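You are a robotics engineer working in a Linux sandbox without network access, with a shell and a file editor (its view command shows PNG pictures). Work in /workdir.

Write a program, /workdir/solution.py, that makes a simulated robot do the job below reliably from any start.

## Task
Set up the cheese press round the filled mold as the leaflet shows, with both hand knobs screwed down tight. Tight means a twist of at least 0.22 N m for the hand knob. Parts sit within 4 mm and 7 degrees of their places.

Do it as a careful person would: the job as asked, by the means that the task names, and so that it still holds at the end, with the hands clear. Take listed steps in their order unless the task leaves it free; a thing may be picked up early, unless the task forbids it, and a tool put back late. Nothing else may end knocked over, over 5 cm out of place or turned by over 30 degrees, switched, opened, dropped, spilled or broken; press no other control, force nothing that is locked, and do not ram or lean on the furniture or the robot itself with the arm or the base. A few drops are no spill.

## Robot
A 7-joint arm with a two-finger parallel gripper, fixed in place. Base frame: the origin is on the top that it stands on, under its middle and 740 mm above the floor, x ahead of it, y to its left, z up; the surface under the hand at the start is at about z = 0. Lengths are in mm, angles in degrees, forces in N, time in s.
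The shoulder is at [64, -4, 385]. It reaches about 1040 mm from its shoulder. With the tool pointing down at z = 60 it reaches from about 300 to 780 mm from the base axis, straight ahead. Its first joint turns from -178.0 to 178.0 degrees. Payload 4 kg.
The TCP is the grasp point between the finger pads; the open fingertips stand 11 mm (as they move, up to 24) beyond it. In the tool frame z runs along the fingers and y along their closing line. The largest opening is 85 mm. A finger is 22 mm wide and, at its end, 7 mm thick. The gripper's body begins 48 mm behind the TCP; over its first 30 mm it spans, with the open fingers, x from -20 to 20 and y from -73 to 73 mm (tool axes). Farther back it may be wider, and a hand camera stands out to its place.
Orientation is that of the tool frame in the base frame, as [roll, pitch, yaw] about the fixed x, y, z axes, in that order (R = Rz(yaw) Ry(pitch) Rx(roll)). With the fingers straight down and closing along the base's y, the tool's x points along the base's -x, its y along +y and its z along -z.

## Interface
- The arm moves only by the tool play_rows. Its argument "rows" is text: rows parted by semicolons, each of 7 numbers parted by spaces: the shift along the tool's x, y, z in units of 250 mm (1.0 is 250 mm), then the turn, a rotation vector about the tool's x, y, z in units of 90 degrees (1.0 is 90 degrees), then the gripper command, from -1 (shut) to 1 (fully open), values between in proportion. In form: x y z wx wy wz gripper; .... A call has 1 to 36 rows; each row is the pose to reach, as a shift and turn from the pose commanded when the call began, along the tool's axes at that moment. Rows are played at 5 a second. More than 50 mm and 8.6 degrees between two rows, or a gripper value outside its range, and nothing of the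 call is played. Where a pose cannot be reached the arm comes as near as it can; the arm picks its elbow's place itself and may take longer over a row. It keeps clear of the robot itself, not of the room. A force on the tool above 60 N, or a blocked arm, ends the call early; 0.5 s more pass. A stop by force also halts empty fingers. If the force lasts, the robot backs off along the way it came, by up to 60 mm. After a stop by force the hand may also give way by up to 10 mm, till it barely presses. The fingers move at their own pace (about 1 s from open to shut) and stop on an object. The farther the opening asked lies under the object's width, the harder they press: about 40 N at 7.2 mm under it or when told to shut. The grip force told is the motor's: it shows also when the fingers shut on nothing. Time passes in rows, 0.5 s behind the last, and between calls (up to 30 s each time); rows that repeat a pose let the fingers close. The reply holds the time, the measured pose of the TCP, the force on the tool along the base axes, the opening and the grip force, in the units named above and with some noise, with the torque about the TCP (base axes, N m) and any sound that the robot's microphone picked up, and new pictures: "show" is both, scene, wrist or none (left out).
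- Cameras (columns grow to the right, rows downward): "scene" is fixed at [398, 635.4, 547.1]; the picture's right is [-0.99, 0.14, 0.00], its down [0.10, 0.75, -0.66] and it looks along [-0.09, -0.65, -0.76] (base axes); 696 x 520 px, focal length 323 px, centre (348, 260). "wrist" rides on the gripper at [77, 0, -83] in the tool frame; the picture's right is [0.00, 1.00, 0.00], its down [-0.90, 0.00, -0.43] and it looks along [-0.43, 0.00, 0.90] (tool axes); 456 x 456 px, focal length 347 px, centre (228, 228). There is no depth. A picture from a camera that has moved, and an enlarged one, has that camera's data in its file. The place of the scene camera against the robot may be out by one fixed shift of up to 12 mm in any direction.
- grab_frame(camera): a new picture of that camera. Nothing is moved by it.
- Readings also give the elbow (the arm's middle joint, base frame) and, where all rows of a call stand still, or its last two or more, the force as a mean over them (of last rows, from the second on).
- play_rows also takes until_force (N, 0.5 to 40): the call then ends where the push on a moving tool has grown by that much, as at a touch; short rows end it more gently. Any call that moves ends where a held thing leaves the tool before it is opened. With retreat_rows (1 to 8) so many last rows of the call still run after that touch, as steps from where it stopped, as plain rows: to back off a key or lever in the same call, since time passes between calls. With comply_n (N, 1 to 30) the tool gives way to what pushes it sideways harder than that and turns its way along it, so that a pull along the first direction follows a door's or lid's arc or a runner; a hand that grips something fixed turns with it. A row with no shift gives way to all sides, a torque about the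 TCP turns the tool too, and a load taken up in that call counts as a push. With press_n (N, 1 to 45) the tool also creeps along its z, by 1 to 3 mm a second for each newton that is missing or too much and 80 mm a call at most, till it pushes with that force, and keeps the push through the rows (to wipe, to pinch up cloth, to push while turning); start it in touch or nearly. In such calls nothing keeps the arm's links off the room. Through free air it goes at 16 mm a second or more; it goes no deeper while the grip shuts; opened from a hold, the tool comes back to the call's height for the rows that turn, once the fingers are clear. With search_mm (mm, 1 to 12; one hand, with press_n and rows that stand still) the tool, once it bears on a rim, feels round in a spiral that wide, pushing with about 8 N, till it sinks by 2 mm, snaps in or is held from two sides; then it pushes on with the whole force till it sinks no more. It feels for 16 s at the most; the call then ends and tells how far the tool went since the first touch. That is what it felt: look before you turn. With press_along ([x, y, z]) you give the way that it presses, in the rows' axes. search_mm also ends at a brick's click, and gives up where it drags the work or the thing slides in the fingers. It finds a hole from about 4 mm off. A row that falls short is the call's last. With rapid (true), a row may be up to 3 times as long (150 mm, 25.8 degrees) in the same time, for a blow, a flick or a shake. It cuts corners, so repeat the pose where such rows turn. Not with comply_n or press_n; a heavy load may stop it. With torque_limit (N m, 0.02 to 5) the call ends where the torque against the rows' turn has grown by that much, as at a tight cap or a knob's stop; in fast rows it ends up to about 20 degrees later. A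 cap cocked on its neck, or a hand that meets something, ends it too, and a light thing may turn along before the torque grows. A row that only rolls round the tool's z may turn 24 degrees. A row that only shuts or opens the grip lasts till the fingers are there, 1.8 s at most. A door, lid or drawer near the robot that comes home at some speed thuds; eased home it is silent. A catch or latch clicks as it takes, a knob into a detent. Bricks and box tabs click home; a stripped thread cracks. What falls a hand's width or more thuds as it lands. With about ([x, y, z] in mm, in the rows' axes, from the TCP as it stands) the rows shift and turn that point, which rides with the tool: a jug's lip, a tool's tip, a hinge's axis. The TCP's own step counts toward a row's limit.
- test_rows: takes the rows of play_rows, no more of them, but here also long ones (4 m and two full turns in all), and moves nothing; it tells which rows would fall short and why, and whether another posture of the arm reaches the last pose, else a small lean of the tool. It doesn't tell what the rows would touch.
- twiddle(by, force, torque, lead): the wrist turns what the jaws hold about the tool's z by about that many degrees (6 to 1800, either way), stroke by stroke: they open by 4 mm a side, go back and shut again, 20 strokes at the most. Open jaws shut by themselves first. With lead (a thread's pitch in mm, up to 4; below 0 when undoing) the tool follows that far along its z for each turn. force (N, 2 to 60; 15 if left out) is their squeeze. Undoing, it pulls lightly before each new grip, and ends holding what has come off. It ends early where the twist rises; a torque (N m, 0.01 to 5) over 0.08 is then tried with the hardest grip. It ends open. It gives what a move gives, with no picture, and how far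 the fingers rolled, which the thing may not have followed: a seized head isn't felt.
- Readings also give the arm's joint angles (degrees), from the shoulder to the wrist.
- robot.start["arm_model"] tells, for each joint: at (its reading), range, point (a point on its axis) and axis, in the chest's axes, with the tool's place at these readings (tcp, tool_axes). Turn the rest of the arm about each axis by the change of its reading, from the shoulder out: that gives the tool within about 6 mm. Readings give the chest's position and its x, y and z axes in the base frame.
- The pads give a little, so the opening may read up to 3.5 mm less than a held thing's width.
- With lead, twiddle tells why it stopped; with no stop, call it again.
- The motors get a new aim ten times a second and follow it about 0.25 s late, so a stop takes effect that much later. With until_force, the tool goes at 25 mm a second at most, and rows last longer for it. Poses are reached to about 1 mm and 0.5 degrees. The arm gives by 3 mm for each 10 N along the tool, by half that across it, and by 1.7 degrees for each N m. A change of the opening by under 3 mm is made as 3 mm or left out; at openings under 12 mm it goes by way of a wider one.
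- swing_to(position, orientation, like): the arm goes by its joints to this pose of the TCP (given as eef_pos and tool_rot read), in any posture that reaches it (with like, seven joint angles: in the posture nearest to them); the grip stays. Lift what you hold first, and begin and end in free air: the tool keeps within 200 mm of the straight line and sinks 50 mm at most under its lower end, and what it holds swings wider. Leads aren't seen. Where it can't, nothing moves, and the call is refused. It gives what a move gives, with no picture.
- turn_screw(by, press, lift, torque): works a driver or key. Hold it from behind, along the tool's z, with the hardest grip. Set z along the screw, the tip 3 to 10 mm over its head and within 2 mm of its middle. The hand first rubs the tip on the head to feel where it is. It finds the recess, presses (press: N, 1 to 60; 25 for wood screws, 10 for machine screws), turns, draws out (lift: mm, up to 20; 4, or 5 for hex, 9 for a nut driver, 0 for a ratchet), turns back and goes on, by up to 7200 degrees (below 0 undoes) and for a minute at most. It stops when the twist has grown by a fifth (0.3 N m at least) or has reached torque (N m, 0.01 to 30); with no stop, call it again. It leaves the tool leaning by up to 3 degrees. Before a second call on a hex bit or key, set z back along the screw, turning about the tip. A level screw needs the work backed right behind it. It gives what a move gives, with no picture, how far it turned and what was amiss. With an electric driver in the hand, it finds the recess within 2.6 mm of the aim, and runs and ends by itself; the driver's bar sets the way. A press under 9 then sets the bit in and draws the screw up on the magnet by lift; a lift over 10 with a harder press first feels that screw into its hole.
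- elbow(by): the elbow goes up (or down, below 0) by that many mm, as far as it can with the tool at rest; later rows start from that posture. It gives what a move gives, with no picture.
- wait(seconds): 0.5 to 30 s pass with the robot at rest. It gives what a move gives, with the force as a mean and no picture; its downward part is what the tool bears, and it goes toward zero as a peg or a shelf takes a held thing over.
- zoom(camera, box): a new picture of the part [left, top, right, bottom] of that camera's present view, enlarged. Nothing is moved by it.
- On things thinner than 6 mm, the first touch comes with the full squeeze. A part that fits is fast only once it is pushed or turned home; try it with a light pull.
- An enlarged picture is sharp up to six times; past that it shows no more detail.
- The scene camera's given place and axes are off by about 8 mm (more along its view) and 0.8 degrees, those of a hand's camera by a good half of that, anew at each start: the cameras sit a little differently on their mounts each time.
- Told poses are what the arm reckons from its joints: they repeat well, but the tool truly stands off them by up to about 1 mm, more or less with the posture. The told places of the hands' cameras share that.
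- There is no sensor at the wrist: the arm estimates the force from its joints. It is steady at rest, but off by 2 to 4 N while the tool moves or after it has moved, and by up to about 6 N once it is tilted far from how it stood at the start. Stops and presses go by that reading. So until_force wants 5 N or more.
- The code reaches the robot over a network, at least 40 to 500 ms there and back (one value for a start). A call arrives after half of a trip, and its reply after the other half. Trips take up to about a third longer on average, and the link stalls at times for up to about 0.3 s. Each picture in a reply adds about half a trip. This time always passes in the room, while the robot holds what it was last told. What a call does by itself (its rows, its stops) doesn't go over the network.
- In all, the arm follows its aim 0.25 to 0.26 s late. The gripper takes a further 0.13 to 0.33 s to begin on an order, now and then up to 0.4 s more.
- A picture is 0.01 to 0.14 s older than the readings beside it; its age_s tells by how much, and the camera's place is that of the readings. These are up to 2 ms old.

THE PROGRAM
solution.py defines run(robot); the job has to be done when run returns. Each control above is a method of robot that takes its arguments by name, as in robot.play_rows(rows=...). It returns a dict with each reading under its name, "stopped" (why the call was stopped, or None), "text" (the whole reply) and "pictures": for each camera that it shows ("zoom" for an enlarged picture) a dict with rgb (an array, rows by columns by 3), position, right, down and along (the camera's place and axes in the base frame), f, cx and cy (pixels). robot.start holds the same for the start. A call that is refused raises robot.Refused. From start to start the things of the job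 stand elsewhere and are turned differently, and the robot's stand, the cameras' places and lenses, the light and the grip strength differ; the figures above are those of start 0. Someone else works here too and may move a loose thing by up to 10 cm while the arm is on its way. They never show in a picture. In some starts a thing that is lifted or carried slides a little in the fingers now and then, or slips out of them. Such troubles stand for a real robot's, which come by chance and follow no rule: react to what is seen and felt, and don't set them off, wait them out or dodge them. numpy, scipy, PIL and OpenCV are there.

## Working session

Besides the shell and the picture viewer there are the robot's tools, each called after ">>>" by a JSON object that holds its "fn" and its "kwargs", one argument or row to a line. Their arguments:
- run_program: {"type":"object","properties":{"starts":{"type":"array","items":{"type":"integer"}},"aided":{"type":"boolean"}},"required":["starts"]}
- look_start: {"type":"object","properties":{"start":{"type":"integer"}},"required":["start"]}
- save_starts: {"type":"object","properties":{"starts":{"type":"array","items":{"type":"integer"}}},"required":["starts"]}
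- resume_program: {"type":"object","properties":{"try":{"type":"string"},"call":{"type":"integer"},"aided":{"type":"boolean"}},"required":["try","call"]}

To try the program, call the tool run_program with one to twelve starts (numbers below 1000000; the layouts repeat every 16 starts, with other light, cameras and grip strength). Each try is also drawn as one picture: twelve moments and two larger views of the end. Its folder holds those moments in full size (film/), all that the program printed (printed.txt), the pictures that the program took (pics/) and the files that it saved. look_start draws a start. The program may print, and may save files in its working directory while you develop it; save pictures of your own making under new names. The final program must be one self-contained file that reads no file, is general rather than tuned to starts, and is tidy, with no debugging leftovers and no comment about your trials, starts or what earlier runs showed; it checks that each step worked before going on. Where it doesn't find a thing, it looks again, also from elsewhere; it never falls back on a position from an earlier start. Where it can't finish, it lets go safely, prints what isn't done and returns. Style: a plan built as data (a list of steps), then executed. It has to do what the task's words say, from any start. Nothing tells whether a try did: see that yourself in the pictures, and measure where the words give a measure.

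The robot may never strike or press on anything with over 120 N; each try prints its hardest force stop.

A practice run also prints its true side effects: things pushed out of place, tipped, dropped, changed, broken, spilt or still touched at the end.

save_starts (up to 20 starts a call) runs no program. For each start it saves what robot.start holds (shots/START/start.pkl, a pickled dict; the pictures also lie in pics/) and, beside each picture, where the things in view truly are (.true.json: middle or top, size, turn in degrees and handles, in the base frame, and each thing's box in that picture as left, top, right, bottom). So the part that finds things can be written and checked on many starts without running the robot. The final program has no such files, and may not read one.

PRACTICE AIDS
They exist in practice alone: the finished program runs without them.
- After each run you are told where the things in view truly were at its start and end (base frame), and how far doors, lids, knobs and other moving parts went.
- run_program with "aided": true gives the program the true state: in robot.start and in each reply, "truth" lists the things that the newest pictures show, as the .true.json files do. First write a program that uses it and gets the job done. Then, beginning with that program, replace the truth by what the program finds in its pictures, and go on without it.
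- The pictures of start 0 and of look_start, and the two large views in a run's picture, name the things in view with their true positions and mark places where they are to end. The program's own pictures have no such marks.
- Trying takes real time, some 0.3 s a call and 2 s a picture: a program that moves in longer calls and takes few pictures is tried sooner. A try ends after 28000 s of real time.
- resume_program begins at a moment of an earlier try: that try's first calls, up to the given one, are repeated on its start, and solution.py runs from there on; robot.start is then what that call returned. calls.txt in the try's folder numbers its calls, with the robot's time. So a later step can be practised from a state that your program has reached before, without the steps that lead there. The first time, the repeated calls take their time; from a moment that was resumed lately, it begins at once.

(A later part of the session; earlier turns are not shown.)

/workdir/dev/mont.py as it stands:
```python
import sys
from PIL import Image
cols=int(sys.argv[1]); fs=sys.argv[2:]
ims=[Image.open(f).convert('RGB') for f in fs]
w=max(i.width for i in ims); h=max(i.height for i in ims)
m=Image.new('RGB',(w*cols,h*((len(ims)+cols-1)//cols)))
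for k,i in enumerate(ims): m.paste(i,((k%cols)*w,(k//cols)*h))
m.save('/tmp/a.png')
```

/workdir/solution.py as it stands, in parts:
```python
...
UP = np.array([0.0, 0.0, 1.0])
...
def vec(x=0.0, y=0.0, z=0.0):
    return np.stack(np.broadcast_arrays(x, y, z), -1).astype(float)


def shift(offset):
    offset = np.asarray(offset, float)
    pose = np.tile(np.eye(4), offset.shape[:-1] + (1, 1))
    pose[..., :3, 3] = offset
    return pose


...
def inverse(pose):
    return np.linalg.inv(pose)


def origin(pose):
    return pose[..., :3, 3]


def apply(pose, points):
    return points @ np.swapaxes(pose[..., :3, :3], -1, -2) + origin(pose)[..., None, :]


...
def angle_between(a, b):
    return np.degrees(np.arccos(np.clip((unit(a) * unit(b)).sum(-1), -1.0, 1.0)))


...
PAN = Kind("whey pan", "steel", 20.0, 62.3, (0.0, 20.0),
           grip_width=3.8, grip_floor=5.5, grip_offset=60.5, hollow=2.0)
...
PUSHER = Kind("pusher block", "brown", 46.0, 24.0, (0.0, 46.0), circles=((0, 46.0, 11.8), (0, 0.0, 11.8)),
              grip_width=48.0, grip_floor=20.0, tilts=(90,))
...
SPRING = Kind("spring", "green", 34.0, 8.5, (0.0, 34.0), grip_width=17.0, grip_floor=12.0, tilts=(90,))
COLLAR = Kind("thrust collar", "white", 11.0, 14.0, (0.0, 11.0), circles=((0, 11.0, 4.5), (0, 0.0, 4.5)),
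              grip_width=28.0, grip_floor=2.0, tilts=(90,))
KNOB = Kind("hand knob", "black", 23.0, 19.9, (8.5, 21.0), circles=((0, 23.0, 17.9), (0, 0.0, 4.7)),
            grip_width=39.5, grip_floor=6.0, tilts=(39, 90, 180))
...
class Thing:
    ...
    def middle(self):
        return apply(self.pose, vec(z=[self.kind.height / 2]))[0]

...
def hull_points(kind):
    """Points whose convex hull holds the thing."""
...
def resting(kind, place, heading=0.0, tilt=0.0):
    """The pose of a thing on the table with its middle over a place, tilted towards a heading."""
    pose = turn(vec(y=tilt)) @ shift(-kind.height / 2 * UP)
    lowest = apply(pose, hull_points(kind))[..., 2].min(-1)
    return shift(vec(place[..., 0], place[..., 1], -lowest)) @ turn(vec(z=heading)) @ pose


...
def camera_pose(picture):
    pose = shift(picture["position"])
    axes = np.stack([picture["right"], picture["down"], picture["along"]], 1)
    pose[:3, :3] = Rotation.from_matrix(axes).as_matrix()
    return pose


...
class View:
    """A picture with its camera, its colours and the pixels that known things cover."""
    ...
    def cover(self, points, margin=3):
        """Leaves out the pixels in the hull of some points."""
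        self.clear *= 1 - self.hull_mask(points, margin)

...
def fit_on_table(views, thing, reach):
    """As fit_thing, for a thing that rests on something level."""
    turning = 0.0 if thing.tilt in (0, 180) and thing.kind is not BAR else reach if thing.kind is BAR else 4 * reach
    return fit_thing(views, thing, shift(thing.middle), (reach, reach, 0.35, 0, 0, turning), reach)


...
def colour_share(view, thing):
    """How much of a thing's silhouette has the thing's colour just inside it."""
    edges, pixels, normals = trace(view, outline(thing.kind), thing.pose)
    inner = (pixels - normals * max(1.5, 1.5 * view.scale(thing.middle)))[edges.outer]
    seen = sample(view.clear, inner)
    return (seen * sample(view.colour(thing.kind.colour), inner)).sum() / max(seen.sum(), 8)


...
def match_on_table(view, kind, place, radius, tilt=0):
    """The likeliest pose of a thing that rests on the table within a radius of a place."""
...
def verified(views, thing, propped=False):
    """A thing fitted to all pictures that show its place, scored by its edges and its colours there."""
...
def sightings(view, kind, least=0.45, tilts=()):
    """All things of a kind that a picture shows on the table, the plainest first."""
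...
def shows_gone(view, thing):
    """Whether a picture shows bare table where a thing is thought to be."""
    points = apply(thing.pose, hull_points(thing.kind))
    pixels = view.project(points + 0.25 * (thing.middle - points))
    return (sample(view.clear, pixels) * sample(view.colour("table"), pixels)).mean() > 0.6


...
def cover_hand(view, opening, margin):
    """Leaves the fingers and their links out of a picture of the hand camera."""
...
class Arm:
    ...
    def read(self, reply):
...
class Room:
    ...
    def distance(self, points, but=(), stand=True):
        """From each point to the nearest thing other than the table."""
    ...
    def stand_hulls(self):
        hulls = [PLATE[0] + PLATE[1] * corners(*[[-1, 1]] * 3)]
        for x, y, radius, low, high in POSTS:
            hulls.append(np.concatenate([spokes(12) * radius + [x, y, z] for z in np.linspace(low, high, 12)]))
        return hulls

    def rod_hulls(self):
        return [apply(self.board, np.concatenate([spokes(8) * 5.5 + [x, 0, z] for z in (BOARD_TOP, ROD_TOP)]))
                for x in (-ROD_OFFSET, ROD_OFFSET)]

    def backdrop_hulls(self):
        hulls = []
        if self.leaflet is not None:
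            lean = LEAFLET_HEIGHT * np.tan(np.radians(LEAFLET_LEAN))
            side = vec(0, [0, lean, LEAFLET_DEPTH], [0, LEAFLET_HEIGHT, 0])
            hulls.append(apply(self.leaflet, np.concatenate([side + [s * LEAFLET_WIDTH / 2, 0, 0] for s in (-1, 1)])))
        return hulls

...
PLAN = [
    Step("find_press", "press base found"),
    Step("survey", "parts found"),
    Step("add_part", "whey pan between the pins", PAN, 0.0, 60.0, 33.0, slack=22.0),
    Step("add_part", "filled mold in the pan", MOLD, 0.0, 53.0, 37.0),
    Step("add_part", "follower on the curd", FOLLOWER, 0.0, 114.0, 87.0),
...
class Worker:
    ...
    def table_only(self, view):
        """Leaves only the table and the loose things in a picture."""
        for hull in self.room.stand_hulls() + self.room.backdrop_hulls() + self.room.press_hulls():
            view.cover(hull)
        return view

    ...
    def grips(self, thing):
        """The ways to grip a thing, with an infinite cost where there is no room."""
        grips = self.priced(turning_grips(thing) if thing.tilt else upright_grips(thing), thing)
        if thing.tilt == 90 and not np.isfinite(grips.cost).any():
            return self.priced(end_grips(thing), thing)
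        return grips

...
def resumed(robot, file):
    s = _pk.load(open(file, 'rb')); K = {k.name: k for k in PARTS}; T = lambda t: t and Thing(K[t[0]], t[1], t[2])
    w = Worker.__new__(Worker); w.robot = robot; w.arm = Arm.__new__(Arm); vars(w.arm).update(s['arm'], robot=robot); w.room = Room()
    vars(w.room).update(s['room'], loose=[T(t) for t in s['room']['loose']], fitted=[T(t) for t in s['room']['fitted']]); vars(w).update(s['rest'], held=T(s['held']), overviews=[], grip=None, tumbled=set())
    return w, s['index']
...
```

View /tmp/a.png

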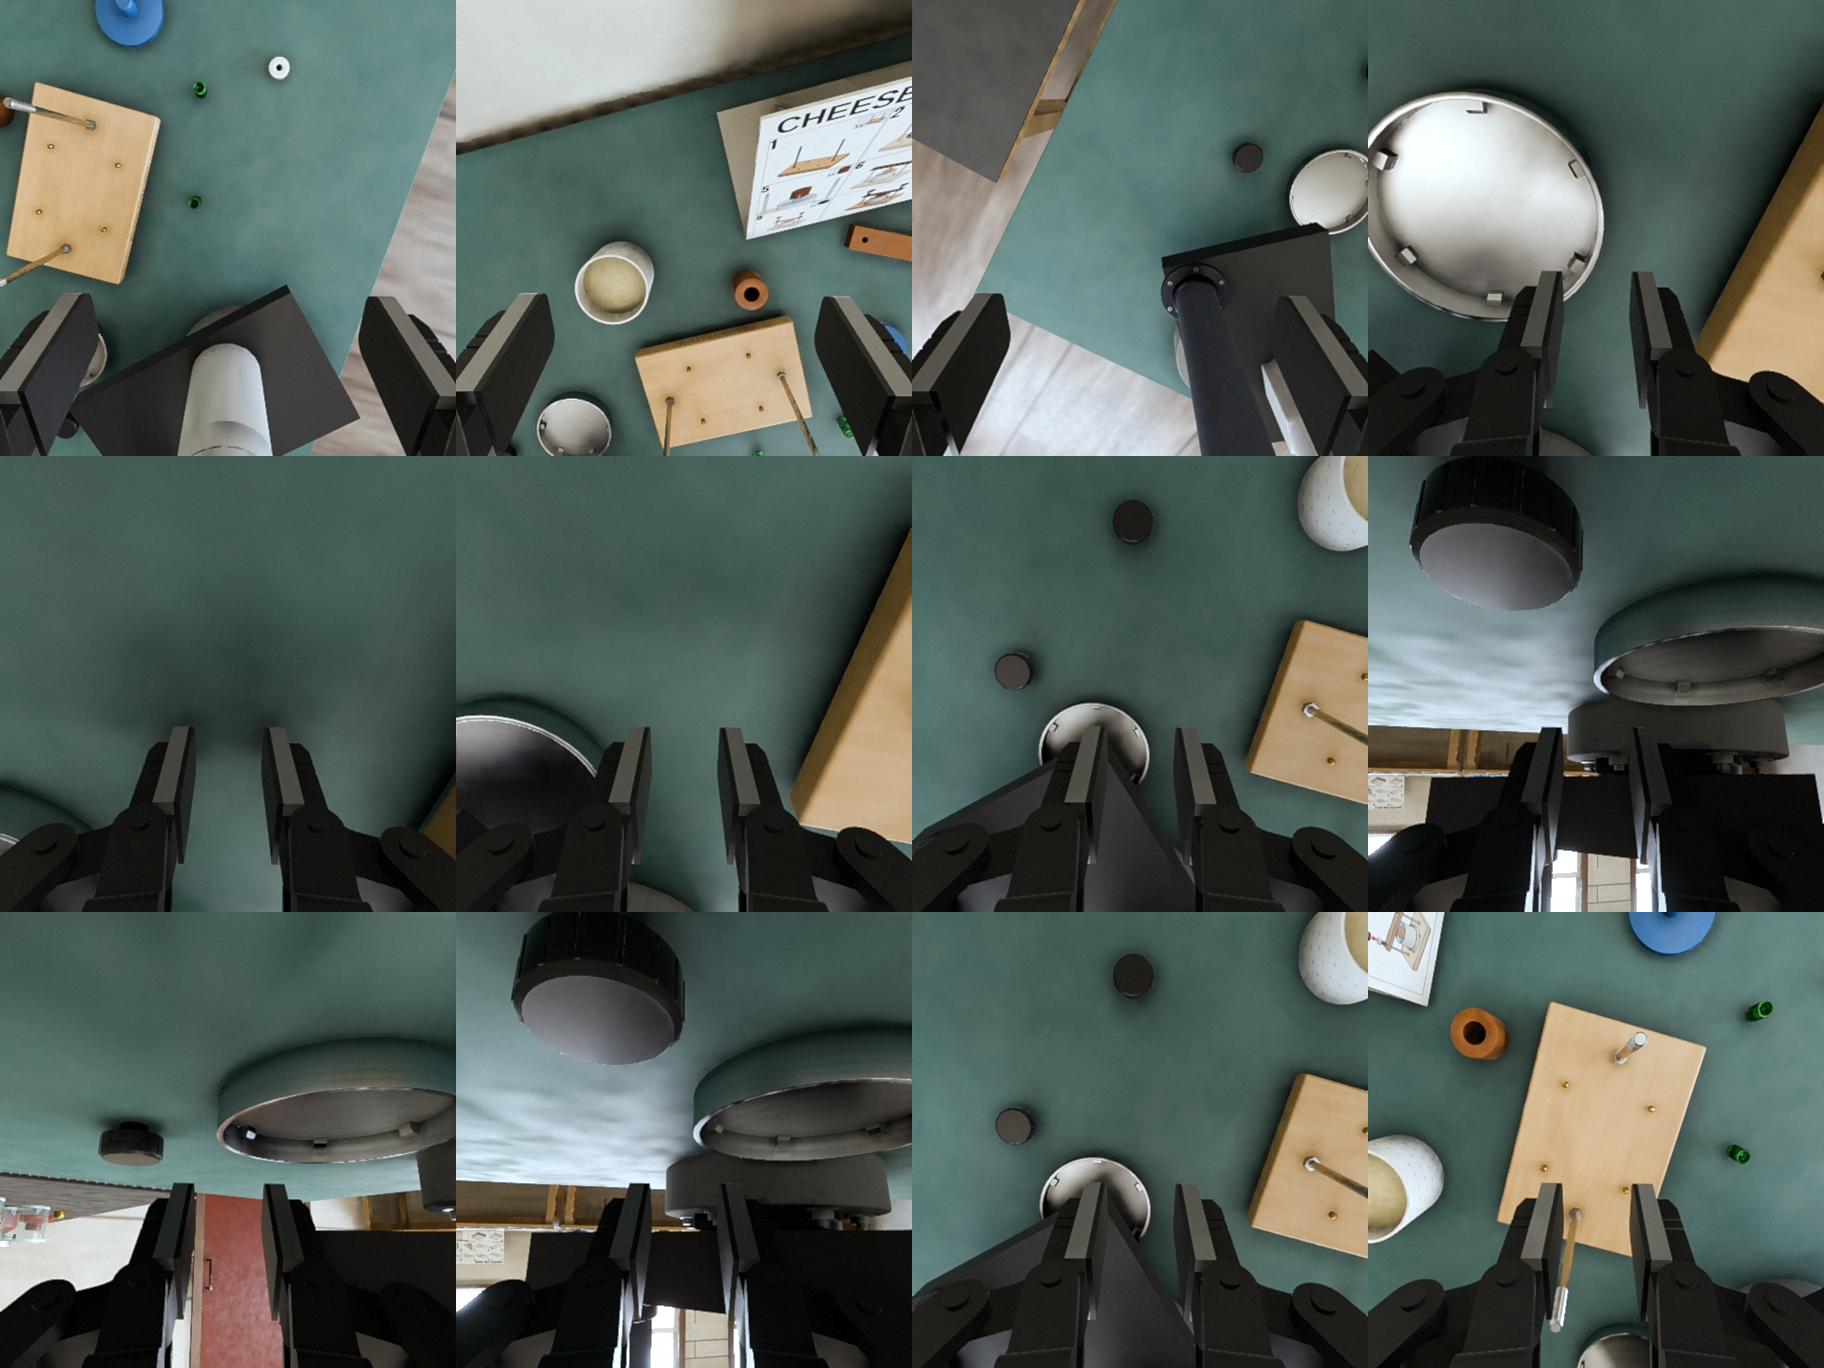

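```bash
cd /workdir/runs/029_start160/pics && python3 /workdir/dev/mont.py 4 188_wrist.png 197_wrist.png 200_wrist.png 203_wrist.png 213_wrist.png 220_wrist.png 223_wrist.png 227_wrist.png 233_wrist.png 240_wrist.png 243_wrist.png 246_wrist.png; cat /workdir/dev/x_drop.py | head -40; cat /workdir/dev/x_tmp.py | head -30
```

```text
# ---- test: let parts fall from a leaning hand, once a step
_bo = Worker.bring_over; _dropped = set()
def _drop_first(self, step):
    rs = np.random.RandomState(int(abs(self.room.table[0, 3] * 1000)) % 100000 + PLAN.index(step))
    if step.kind.tilts and step not in _dropped and rs.rand() < (0.9 if step.kind is KNOB else 0.45):
        _dropped.add(step)
        spots = self.free_spots(step.kind)[:10]
        which, headings = grid(np.arange(len(spots)), np.arange(0, 360, 30.0))
        poses = shift(spots[which] + 105 * UP) @ stance(headings, 0 * headings + rs.choice([-55, -45, 40]))
        free = self.room_for(poses, self.balls(), spare=10) > 20
        self.travel_to_any(poses, np.where(free, which + rs.rand(len(which)) * 3, np.inf))
        self.arm.grip(WIDE)
        raise Setback("TEST DROP")
    _dropped.add(step)
    return _bo(self, step)
Worker.bring_over = _drop_first

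def _run(robot):
    import base64; open('st.pkl','wb').write(base64.b64decode('gASVlA8AAAAAAAB9lCiMBWluZGV4lEsLjANhcm2UfZQojAdvcGVuaW5nlEdARQAAAAAAAIwEcG9zZZSMFm51bXB5Ll9jb3JlLm11bHRpYXJyYXmUjAxfcmVjb25zdHJ1Y3SUk5SMBW51bXB5lIwHbmRhcnJheZSTlEsAhZRDAWKUh5RSlChLAUsESwSGlGgJjAVkdHlwZZSTlIwCZjiUiYiHlFKUKEsDjAE8lE5OTkr/////Sv////9LAHSUYolDgI6SdlSFves/3/xjtRTn3z+FKafszid2PwAAAAAADIBAZb7jdRzn3z+UKwUJpb3rvzE2ZRFS+VE/MzMzMzNrc0CdKrRWTnJ1P6PU0l9WmFw/7kEED+D/779mZmZmZnZyQAAAAAAAAAAAAAAAAAAAAAAAAAAAAAAAAAAAAAAAAPA/lHSUYowFd2lkdGiUR0BFQAAAAAAAjAZqb2ludHOUXZQoR0A+AAAAAAAAR0BC2ZmZmZmaR8AgAAAAAAAAR0BSeZmZmZmaR0AVmZmZmZmaR0BRGZmZmZmaR8AgzMzMzMzNZYwFZWxib3eUaAhoC0sAhZRoDYeUUpQoSwFLA4WUaBWJQxiamZmZmdFxQGZmZmZmBl9AzczMzMxwhkCUdJRijAVmb3JjZZRoCGgLSwCFlGgNh5RSlChLAUsDhZRoFYlDGJqZmZmZmcm/mpmZmZmZ8T8zMzMzMzPjv5R0lGKMA2FpbZRoCGgLSwCFlGgNh5RSlChLAUsESwSGlGgViUOArkbRJb2p6z9tFOAO2RXgPwO68I6xFXE/t54aNTMJgEDXNnJZ1xXgPw3TbyPRqeu/9YQ4/YaWVT/44nY6AmtzQM3WcDh4e3E/x5PA+QZhTz9EVLjv6//vv+XNHzCMa3JAAAAAAAAAAAAAAAAAAAAAAAAAAAAAAAAAAAAAAAAA8D+UdJRijAhzaG91bGRlcpRoCGgLSwCFlGgNh5RSlChLAUsDhZRoFYlDGAAAAAAAAE5AAAAAAAAAAAAzMzMzMwt4QJR0lGKMCXVwcGVyX2FybZRoBowGc2NhbGFylJOUaBVDCCap+r1kTHpAlIaUUpSMB2ZvcmVhcm2UaDtoFUMIhpws88mnc0CUhpRSlIwLaGFuZF9sZW5ndGiUaDtoFUMI9UNB6wFYc0CUhpRSlIwKdG9sZF9tb3VudJRoCGgLSwCFlGgNh5RSlChLAUsESwSGlGgViUOARy8BmwjkYD+4/j8vWOXsv+3eZD5If9u/L/J/XeEpU0ClRNQn+//vPyQ3Mm25Y2E/irsmbv4eNj8AEDuoUOfYv+koJEvK5UM/JJsDAEd/278gVSn9XOXsP2AZodY4wlTAAAAAAAAAAAAAAAAAAAAAAAAAAAAAAAAAAAAAAAAA8D+UdJRidYwEcm9vbZR9lCiMBWJvYXJklGgIaAtLAIWUaA2HlFKUKEsBSwRLBIaUaBWJQ4AGtJ/Pyv/vP4ayjzQQLH2/AAAAAAAAAADnDMXysXR6QIGyjzQQLH0//7Ofz8r/7z8AAAAAAAAAAETOpsXJV3NAAAAAAAAAAAAAAAAAAAAAAP///////+8/vclzZdLU3z8AAAAAAAAAAAAAAAAAAAAAAAAAAAAAAAAAAAAAAADwP5R0lGKMBXRhYmxllGgIaAtLAIWUaA2HlFKUKEsBSwRLBIaUaBWJQ4DEQc/Xrv/vP97qajdrBIK/AAAAAAAAAADqmk46oXF6QN/qajdrBII/wUHP167/7z8AAAAAAAAAAGJl8kXcWnNAAAAAAAAAAAAAAAAAAAAAAAAAAAAAAPA/AKEN4MihmD8AAAAAAAAAAAAAAAAAAAAAAAAAAAAAAAAAAAAAAADwP5R0lGKMB2xlYWZsZXSUaAhoC0sAhZRoDYeUUpQoSwFLBEsEhpRoFYlDgP/ZC5Yapu8/TKZegR7pwj8AAAAAAAAAAFqSQxP/soZASqZegR7pwr/82QuWGqbvPwAAAAAAAAAAsOGd5Ku1f0AAAAAAAAAAAAAAAAAAAAAAAAAAAAAA8D8AoQ3gyKGYPwAAAAAAAAAAAAAAAAAAAAAAAAAAAAAAAAAAAAAAAPA/lHSUYowEd2FsbJRoO2gVQwgAAAAAANB7QJSGlFKUjAVsb29zZZRdlCiMCWhhbmQga25vYpRoCGgLSwCFlGgNh5RSlChLAUsESwSGlGgViUOAAAAAAAAA8D8AAAAAAAAAAAAAAAAAAAAAsKSWztwUTkAAAAAAAAAAAAAAAAAAAPA/AAAAAAAAAADOuixzJcB3QAAAAAAAAAAAAAAAAAAAAAAAAAAAAADwPwBGLLeIs5c/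AAAAAAAAAAAAAAAAAAAAAAAAAAAAAAAAAAAAAAAA8D+UdJRiaDtoFUMIsrwd9L0I7z+UhpRSlIeUaGtoCGgLSwCFlGgNh5RSlChLAUsESwSGlGgViUOAAAAAAAAA8D8AAAAAAAAAAAAAAAAAAAAAciHimIx/N0AAAAAAAAAAAAAAAAAAAPA/AAAAAAAAAAAlRUNiq1ZtQAAAAAAAAAAAAAAAAAAAAAAAAAAAAADwPwBCslIHeZ+/AAAAAAAAAAAAAAAAAAAAAAAAAAAAAAAAAAAAAAAA8D+UdJRiaDtoFUMIMtATWXKo4z+UhpRSlIeUZYwGZml0dGVklF2UKIwId2hleSBwYW6UaAhoC0sAhZRoDYeUUpQoSwFLBEsEhpRoFYlDgIhbmEHY/+8/0pP3BZgweb9UvvOMc7Uyv0EVAqWaZ3pALN/8XsUweT886Pj31//vPzh8KXHHfEM/mij4UglZc0CVLDLX/3cyP2J2+oJpi0O/PRYvi///7z9AhNVlOaJAQAAAAAAAAAAAAAAAAAAAAAAAAAAAAAAAAAAAAAAAAPA/lHSUYmg7aBVDCJ/0SZ/0Se8/lIaUUpSHlIwLZmlsbGVkIG1vbGSUaAhoC0sAhZRoDYeUUpQoSwFLBEsEhpRoFYlDgHTNK1yU/+8/V2E34GO+hL85D7EwLNIvP6O0vBBfcXpAX7SMmLy+hD+/6Nqbi//vPxNMunnXume/UqHLjdFRc0B/gEnsOvkrv46JQOmvv2c/MiLAI/f/7z8SbNq3uGdCQAAAAAAAAAAAAAAAAAAAAAAAAAAAAAAAAAAAAAAAAPA/lHSUYmg7aBVDCM3MzMzMzOw/lIaUUpSHlIwIZm9sbG93ZXKUaAhoC0sAhZRoDYeUUpQoSwFLBEsEhpRoFYlDgEogxClKWeY/YuncehLn5r8By3nLh0FTPyZWaqd6cHpAxxkAwQzn5j+ivzKPNVnmPxttaigm3HG/dEQjuyFkc0CZBieTRddiP2cUEt9q1m8/w7yHner/7z9FWsrYP8VVQAAAAAAAAAAAAAAAAAAAAAAAAAAAAAAAAAAAAAAAAPA/lHSUYmg7aBVDCBzHcRzHcew/lIaUUpSHlIwMcHVzaGVyIGJsb2NrlGgIaAtLAIWUaA2HlFKUKEsBSwRLBIaUaBWJQ4C21MfsbozmP4WPGli6tOa/TVwsFaX6UD9w0J8+t3B6QO16nFO4tOY/K6UMB2OM5j/3u9IjO3Zqv/9Fgi+fb3NApBPD/qiWWT+nFPI7hKtoP6I4ye7z/+8/eUasLhvCWEAAAAAAAAAAAAAAAAAAAAAAAAAAAAAAAAAAAAAAAADwP5R0lGJoO2gVQwj8dUnlw7jvP5SGlFKUh5SMDHByZXNzdXJlIGJhcpRoCGgLSwCFlGgNh5RSlChLAUsESwSGlGgViUOAg8Ifq6n/7z86QHmvbZOCv6U5fL4vKzC/lJq+dQxtekAxYDyiepOCPxJVlZGp/+8/tOwVj229OT/3pt5FMGdzQBLe8QR/3i8/bz2OWrPiOb+wckDG///vP4pqbQYvKWJAAAAAAAAAAAAAAAAAAAAAAAAAAAAAAAAAAAAAAAAA8D+UdJRiaDtoFUMIP4fUBOOt7D+UhpRSlIeUjAZzcHJpbmeUaAhoC0sAhZRoDYeUUpQoSwFLBEsEhpRoFYlDgKpQUCAGeOY/NI0ZienI5r+nNY198J9dP57W28IcunRAauziCenI5j+MulZYCnjmPw3WrdMs+Uw/+1U9R95bc0A4lvx9sh1fv+A3lKDu10U/HzmCwPv/7z/Z1kgccW1kQAAAAAAAAAAAAAAAAAAAAAAAAAAAAAAAAAAAAAAAAPA/lHSUYmg7aBVDCE1ZU9aUNeU/lIaUUpSHlGi5aAhoC0sAhZRoDYeUUpQoSwFLBEsEhpRoFYlDgO19qxIjqOs/zKSeyrwY4L8zZar9wFhLP5/5tbbUBoBA1NmfaL0Y4D/BjWmFI6jrP2/uvtd5ECe/X31/Pihcc0AZ08vPDrxEv7VUfJJKvUI/KUO6PP//7z/tQWO332tkQAAAAAAAAAAAAAAAAAAAAAAAAAAAAAAAAAAAAAAAAPA/lHSUYmg7aBVDCF/QF/QFfeE/lIaUUpSHlIwNdGhydXN0IGNvbGxhcpRoCGgLSwCFlGgNh5RSlChLAUsESwSGlGgViUOAPVHqEQB45j/z7A429Mjmv6u22b42BTI/hYalPwTUdEBkklZS9MjmP1wosPz/d+Y/DEHZDd4ML78WOzx2gHJzQNN11Irik/m+a8lLTWS7Nz9YyaPc///vP8t/EZ0CrGhAAAAAAAAAAAAAAAAAAAAAAAAAAAAAAAAAAAAAAAAA8D+UdJRiaDtoFUMIkLt+tlgZ7j+UhpRSlIeUaM5oCGgL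SwCFlGgNh5RSlChLAUsESwSGlGgViUOA6/cMtDqL6z/w58zoA0rgvwC8Gute0SU/m3EkN8IQgEBLoMjfA0rgPw++ZLw6i+s/LgjdlqOcIT+qKAkU6GZzQAC0JcOjviu/iAqD3pE2AL98Nrfz///vP+ni268EsWhAAAAAAAAAAAAAAAAAAAAAAAAAAAAAAAAAAAAAAAAA8D+UdJRiaDtoFUMIKTDp1DzI7T+UhpRSlIeUZXWMBGhlbGSUTowEcmVzdJR9lCiMBW1vdW50lGgIaAtLAIWUaA2HlFKUKEsBSwRLBIaUaBWJQ4Cu1Jv9xP/vP/LgDnzQqXs/NrI9Abi/aj/CzBF70gIYQPv70iENnnu/wAjU9cP/7z+LVudtsSJsv97lzm2UlNA/9L68+Srwar9PgCbKUfRrP9x1hXPo/+8/3dsvR+5mFUAAAAAAAAAAAAAAAAAAAAAAAAAAAAAAAAAAAAAAAADwP5R0lGKMB21pc2ZpdHOUSwCMB3JldGFrZXOUSwCMCmxhc3RfcGxhY2WUaAhoC0sAhZRoDYeUUpQoSwFLA4WUaBWJQxiayHCGenKFQEUGc3U49j9AvXv9y6ZtVkCUdJRidXUu'))
    w, i = resumed(robot, 'st.pkl'); w.arm.read(robot.start); w.arm.aim = w.arm.pose; w.arm.opening = w.arm.width
    print(w.arm.joints); w.unwind(); print(w.arm.joints); print(open('notes.log').read()[-900:])
```

View /tmp/a.png

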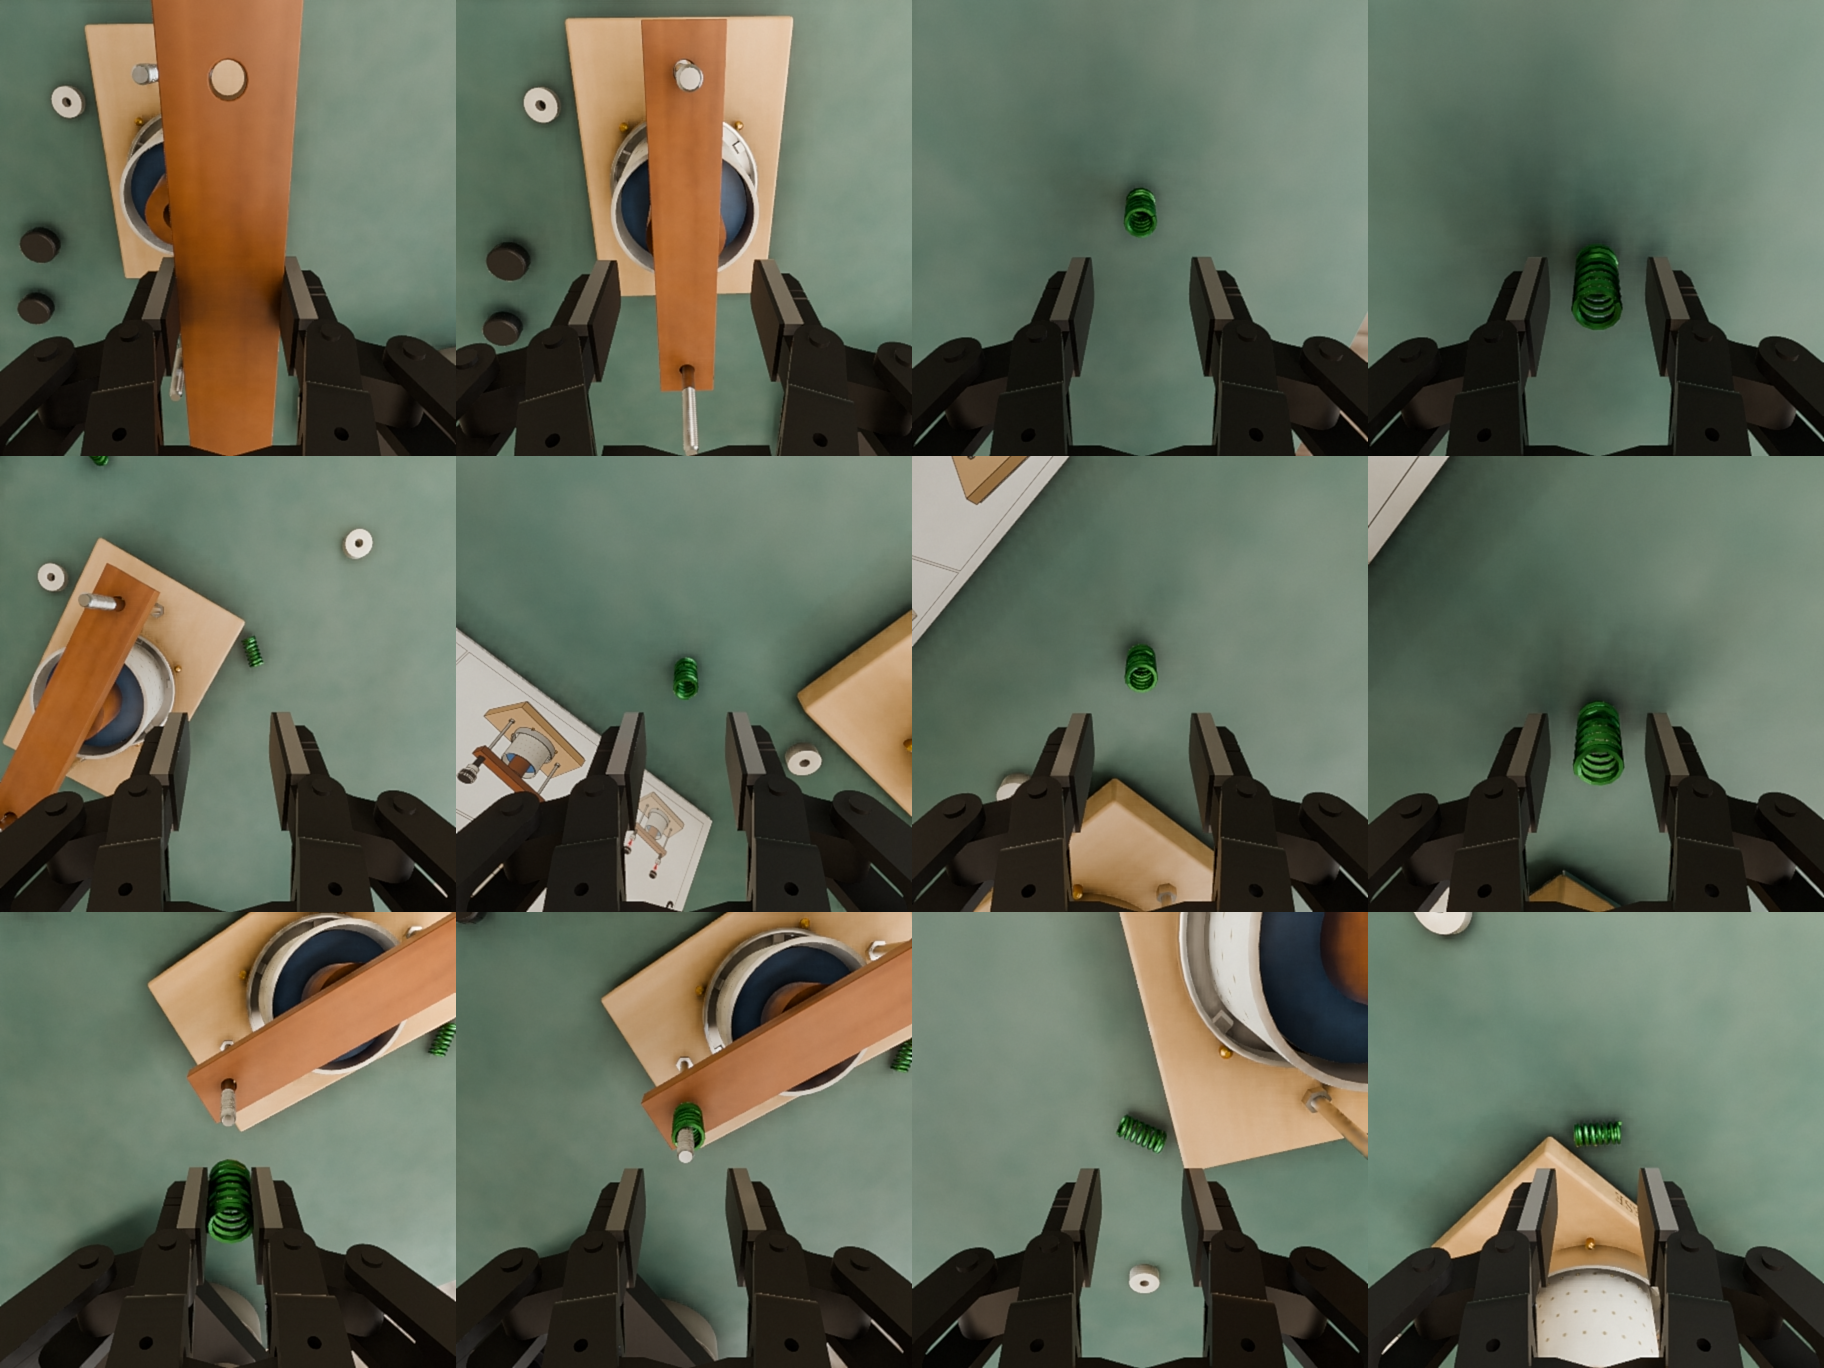

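```bash
cd /workdir/dev && cat > t_cramp.py <<'E'
import os,sys,pickle,glob
os.chdir('/tmp')
exec(open('/workdir/solution.py').read())
w,i=resumed(None,'/workdir/runs/030_start160/state172.pkl')
w.room.loose=[t for t in w.room.loose if t.kind is not SPRING]
for h in (-42,48):
    t=Thing(SPRING,resting(SPRING,vec(472,251,0),h,90)); g=w.grips(t); print(h,np.isfinite(g.cost).sum(),g.width, g.cost.min())
rs=np.random.RandomState(0)
for f in ('030_start160/state172.pkl', sorted(glob.glob('/workdir/runs/030_start152/state*'))[8][14:]):
    w,i=resumed(None,'/workdir/runs/'+f); w.room.loose=[]
    print(f,PLAN[i].words)
    for kind,tilt in ((SPRING,90),(COLLAR,0),(KNOB,39),(KNOB,180),(PUSHER,90)):
        res={'table':[], 'board':[]}
        while min(map(len,res.values()))<(25):
            p=rs.uniform([-175,-135],[175,135]); on=abs(p[0])<120 and abs(p[1])<80
            if len(res['board' if on else 'table'])>=25: continue
            pose=shift(32*on*UP)@resting(kind,apply(w.room.board,vec([p[0]],[p[1]]))[0],rs.uniform(0,360),tilt)
            t=Thing(kind,pose)
            if w.room.distance(apply(pose,hull_points(kind))+0.6*UP).min()<0: continue
            res['board' if on else 'table'].append(np.isfinite(w.grips(t).cost).any())
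        print(kind.name,tilt,{k:np.mean(v) for k,v in res.items()},flush=True)
E
time OMP_NUM_THREADS=1 python3 t_cramp.py
```

```text
-42 0 34.0 inf
48 0 34.0 inf
030_start160/state172.pkl spring on the second rod
spring 90 {'table': np.float64(1.0), 'board': np.float64(0.6)}
thrust collar 0 {'table': np.float64(1.0), 'board': np.float64(0.8)}
hand knob 39 {'table': np.float64(0.76), 'board': np.float64(0.32)}
hand knob 180 {'table': np.float64(1.0), 'board': np.float64(0.76)}
pusher block 90 {'table': np.float64(1.0), 'board': np.float64(0.72)}
030_start152/state143.pkl spring on the second rod
spring 90 {'table': np.float64(0.84), 'board': np.float64(0.88)}
Still running in the background as job /tmp/bash_jobs.1000/20aff2608a6d (pid 1419).
```

```bash
kill -- -$(cat /tmp/bash_jobs.1000/20aff2608a6d/pid) 2>/dev/null; cat /tmp/bash_jobs.1000/20aff2608a6d/stdout; cd /workdir/dev && ls ../runs/030_start152/state* | head -4; cat > t_graze.py <<'E'
import os,sys,pickle,glob,json
os.chdir('/tmp')
exec(open('/workdir/solution.py').read())
w,i=resumed(None,sorted(glob.glob('/workdir/runs/030_start152/state*'))[2])
print(PLAN[i].words)
D='/workdir/runs/029_start152/pics/'
def view(n):
    p=json.load(open(D+'%03d_wrist.json'%n)); p['rgb']=np.array(_Im.open(D+'%03d_wrist.png'%n).convert('RGB'))
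    v=View(p,w.mount); v.tool=camera_pose(p)@inverse(w.arm.told_mount); cover_hand(v,23.8,4)
    for hull in w.room.stand_hulls() + w.room.backdrop_hulls() + w.room.rod_hulls(): v.cover(hull)
    return v
true=Thing(PAN,shift([85,185,0]))
for n in [int(f[-13:-10]) for f in sorted(glob.glob(D+'*wrist.png'))][13:]:
    v=view(n); tilt=angle_between(v.camera[:3,2],-UP)
    if np.linalg.norm(v.eye-true.middle)>480: continue
    e=fit_on_table([v],true,2.5); cs=colour_share(v,true); g=shows_gone(v,true)
    m=match_on_table(w.table_only(v),PAN,true.middle,20.0)
    s=[verified([v],t) for t in sightings(v,PAN)]
    print(n,'tilt %.0f'%tilt,origin(v.tool).round(),'match',round(m.score,2),(m.middle-true.middle).round(1)[:2],'edge',round(e.score,2),(e.middle-true.middle).round(1)[:2],'colour',round(cs,2),'gone',g,[(t.middle[:2].round(),round(t.score,2)) for t in s])
g=w.grips(true); k=np.argsort(g.cost)[:8]
print(np.isfinite(g.cost).sum())
for j in k: print(g.cost[j],origin(g.tool[j]),angle_between(g.tool[j][:3,2],-UP),angle_between((g.tool[j]@w.arm.told_mount)[:3,2],-UP))
E
OMP_NUM_THREADS=1 python3 t_graze.py
```

```text
-42 0 34.0 inf
48 0 34.0 inf
030_start160/state172.pkl spring on the second rod
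spring 90 {'table': np.float64(1.0), 'board': np.float64(0.6)}
thrust collar 0 {'table': np.float64(1.0), 'board': np.float64(0.8)}
hand knob 39 {'table': np.float64(0.76), 'board': np.float64(0.32)}
hand knob 180 {'table': np.float64(1.0), 'board': np.float64(0.76)}
pusher block 90 {'table': np.float64(1.0), 'board': np.float64(0.72)}
030_start152/state143.pkl spring on the second rod
spring 90 {'table': np.float64(0.84), 'board': np.float64(0.88)}
../runs/030_start152/state000.pkl
../runs/030_start152/state016.pkl
../runs/030_start152/state031.pkl
../runs/030_start152/state050.pkl
whey pan between the pins
53 tilt 25 [220. 196. 100.] match 0.32 [-3.  -1.5] edge 0.7 [-2.3 -1. ] colour 0.32 gone False []
58 tilt 11 [180. 245. 293.] match 0.9 [0. 0.] edge 0.98 [-1.3 -1.3] colour 0.96 gone False [(array([ 84., 184.]), np.float64(0.94))]
62 tilt 74 [ 64. 270.  77.] match 0.53 [ 0.  -4.5] edge 0.49 [-0.3 -3. ] colour 0.65 gone False []
66 tilt 74 [159. 229.  77.] match 0.71 [-6.   1.5] edge 0.65 [-3. -2.] colour 0.77 gone False []
70 tilt 74 [ 60. 271.  76.] match 0.51 [-1.5 -4.5] edge 0.39 [ 0.7 -1.9] colour 0.63 gone False []
77 tilt 11 [179. 244. 293.] match 0.9 [0. 0.] edge 1.0 [-1.7 -1.1] colour 0.95 gone False [(array([ 83., 184.]), np.float64(0.96))]
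117 tilt 11 [152. 238. 291.] match 0.8 [1.5 1.5] edge 1.0 [-0.8 -0.6] colour 1.0 gone False [(array([ 84., 184.]), np.float64(0.9))]
120 tilt 74 [ 64. 269.  76.] match 0.49 [ 7.5 -3. ] edge 0.49 [ 0.  -1.9] colour 0.68 gone False []
126 tilt 10 [180. 245. 292.] match 0.87 [0. 0.] edge 1.0 [-1.4 -1.1] colour 0.95 gone False [(array([ 84., 184.]), np.float64(0.94))]
164 tilt 11 [152. 239. 292.] match 0.82 [1.5 1.5] edge 1.0 [-0.5 -0.7] colour 1.0 gone False [(array([ 84., 184.]), np.float64(0.89))]
168 tilt 74 [ 63. 269.  76.] match 0.51 [-1.5 -4.5] edge 0.42 [ 0.3 -2.1] colour 0.68 gone False []
173 tilt 10 [180. 245. 293.] match 0.88 [0. 0.] edge 1.0 [-1.5 -0.8] colour 0.99 gone False [(array([ 83., 184.]), np.float64(0.95))]
210 tilt 10 [153. 238. 293.] match 0.82 [1.5 3. ] edge 1.0 [-0.7 -0.5] colour 1.0 gone False [(array([ 84., 185.]), np.float64(0.89))]
213 tilt 73 [ 63. 270.  77.] match 0.53 [-1.5 -4.5] edge 0.48 [ 0.4 -1.8] colour 0.67 gone False []
218 tilt 11 [180. 245. 293.] match 0.91 [0. 0.] edge 1.0 [-1.6 -1.1] colour 0.99 gone False [(array([ 83., 184.]), np.float64(0.96))]
255 tilt 11 [155. 240. 293.] match 0.82 [1.5 3. ] edge 1.0 [-0.6 -0.6] colour 1.0 gone False [(array([ 84., 184.]), np.float64(0.89))]
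258 tilt 74 [ 63. 270.  76.] match 0.48 [-1.5 -4.5] edge 0.49 [-0.1 -2.4] colour 0.68 gone False [(array([ 85., 177.]), np.float64(0.56))]
1
182.09723967662725 [ 38.84 226.05  29.76] 48.00000000000001 73.52711864127097
inf [ 36.55 147.92  31.89] 27.999999999999996 53.52712235025075
inf [141.34 208.42  31.89] 27.999999999999996 53.52712235025075
inf [ 37.05 147.05  31.71] 31.99999999999999 57.52712149039616
inf [141.84 207.55  31.71] 31.99999999999999 57.52712149039616
inf [ 37.54 146.2   31.41] 36.0 61.52712070381105
inf [142.33 206.7   31.41] 36.0 61.52712070381105
inf [ 38.   145.4   30.98] 39.99999999999999 65.5271199747074
```

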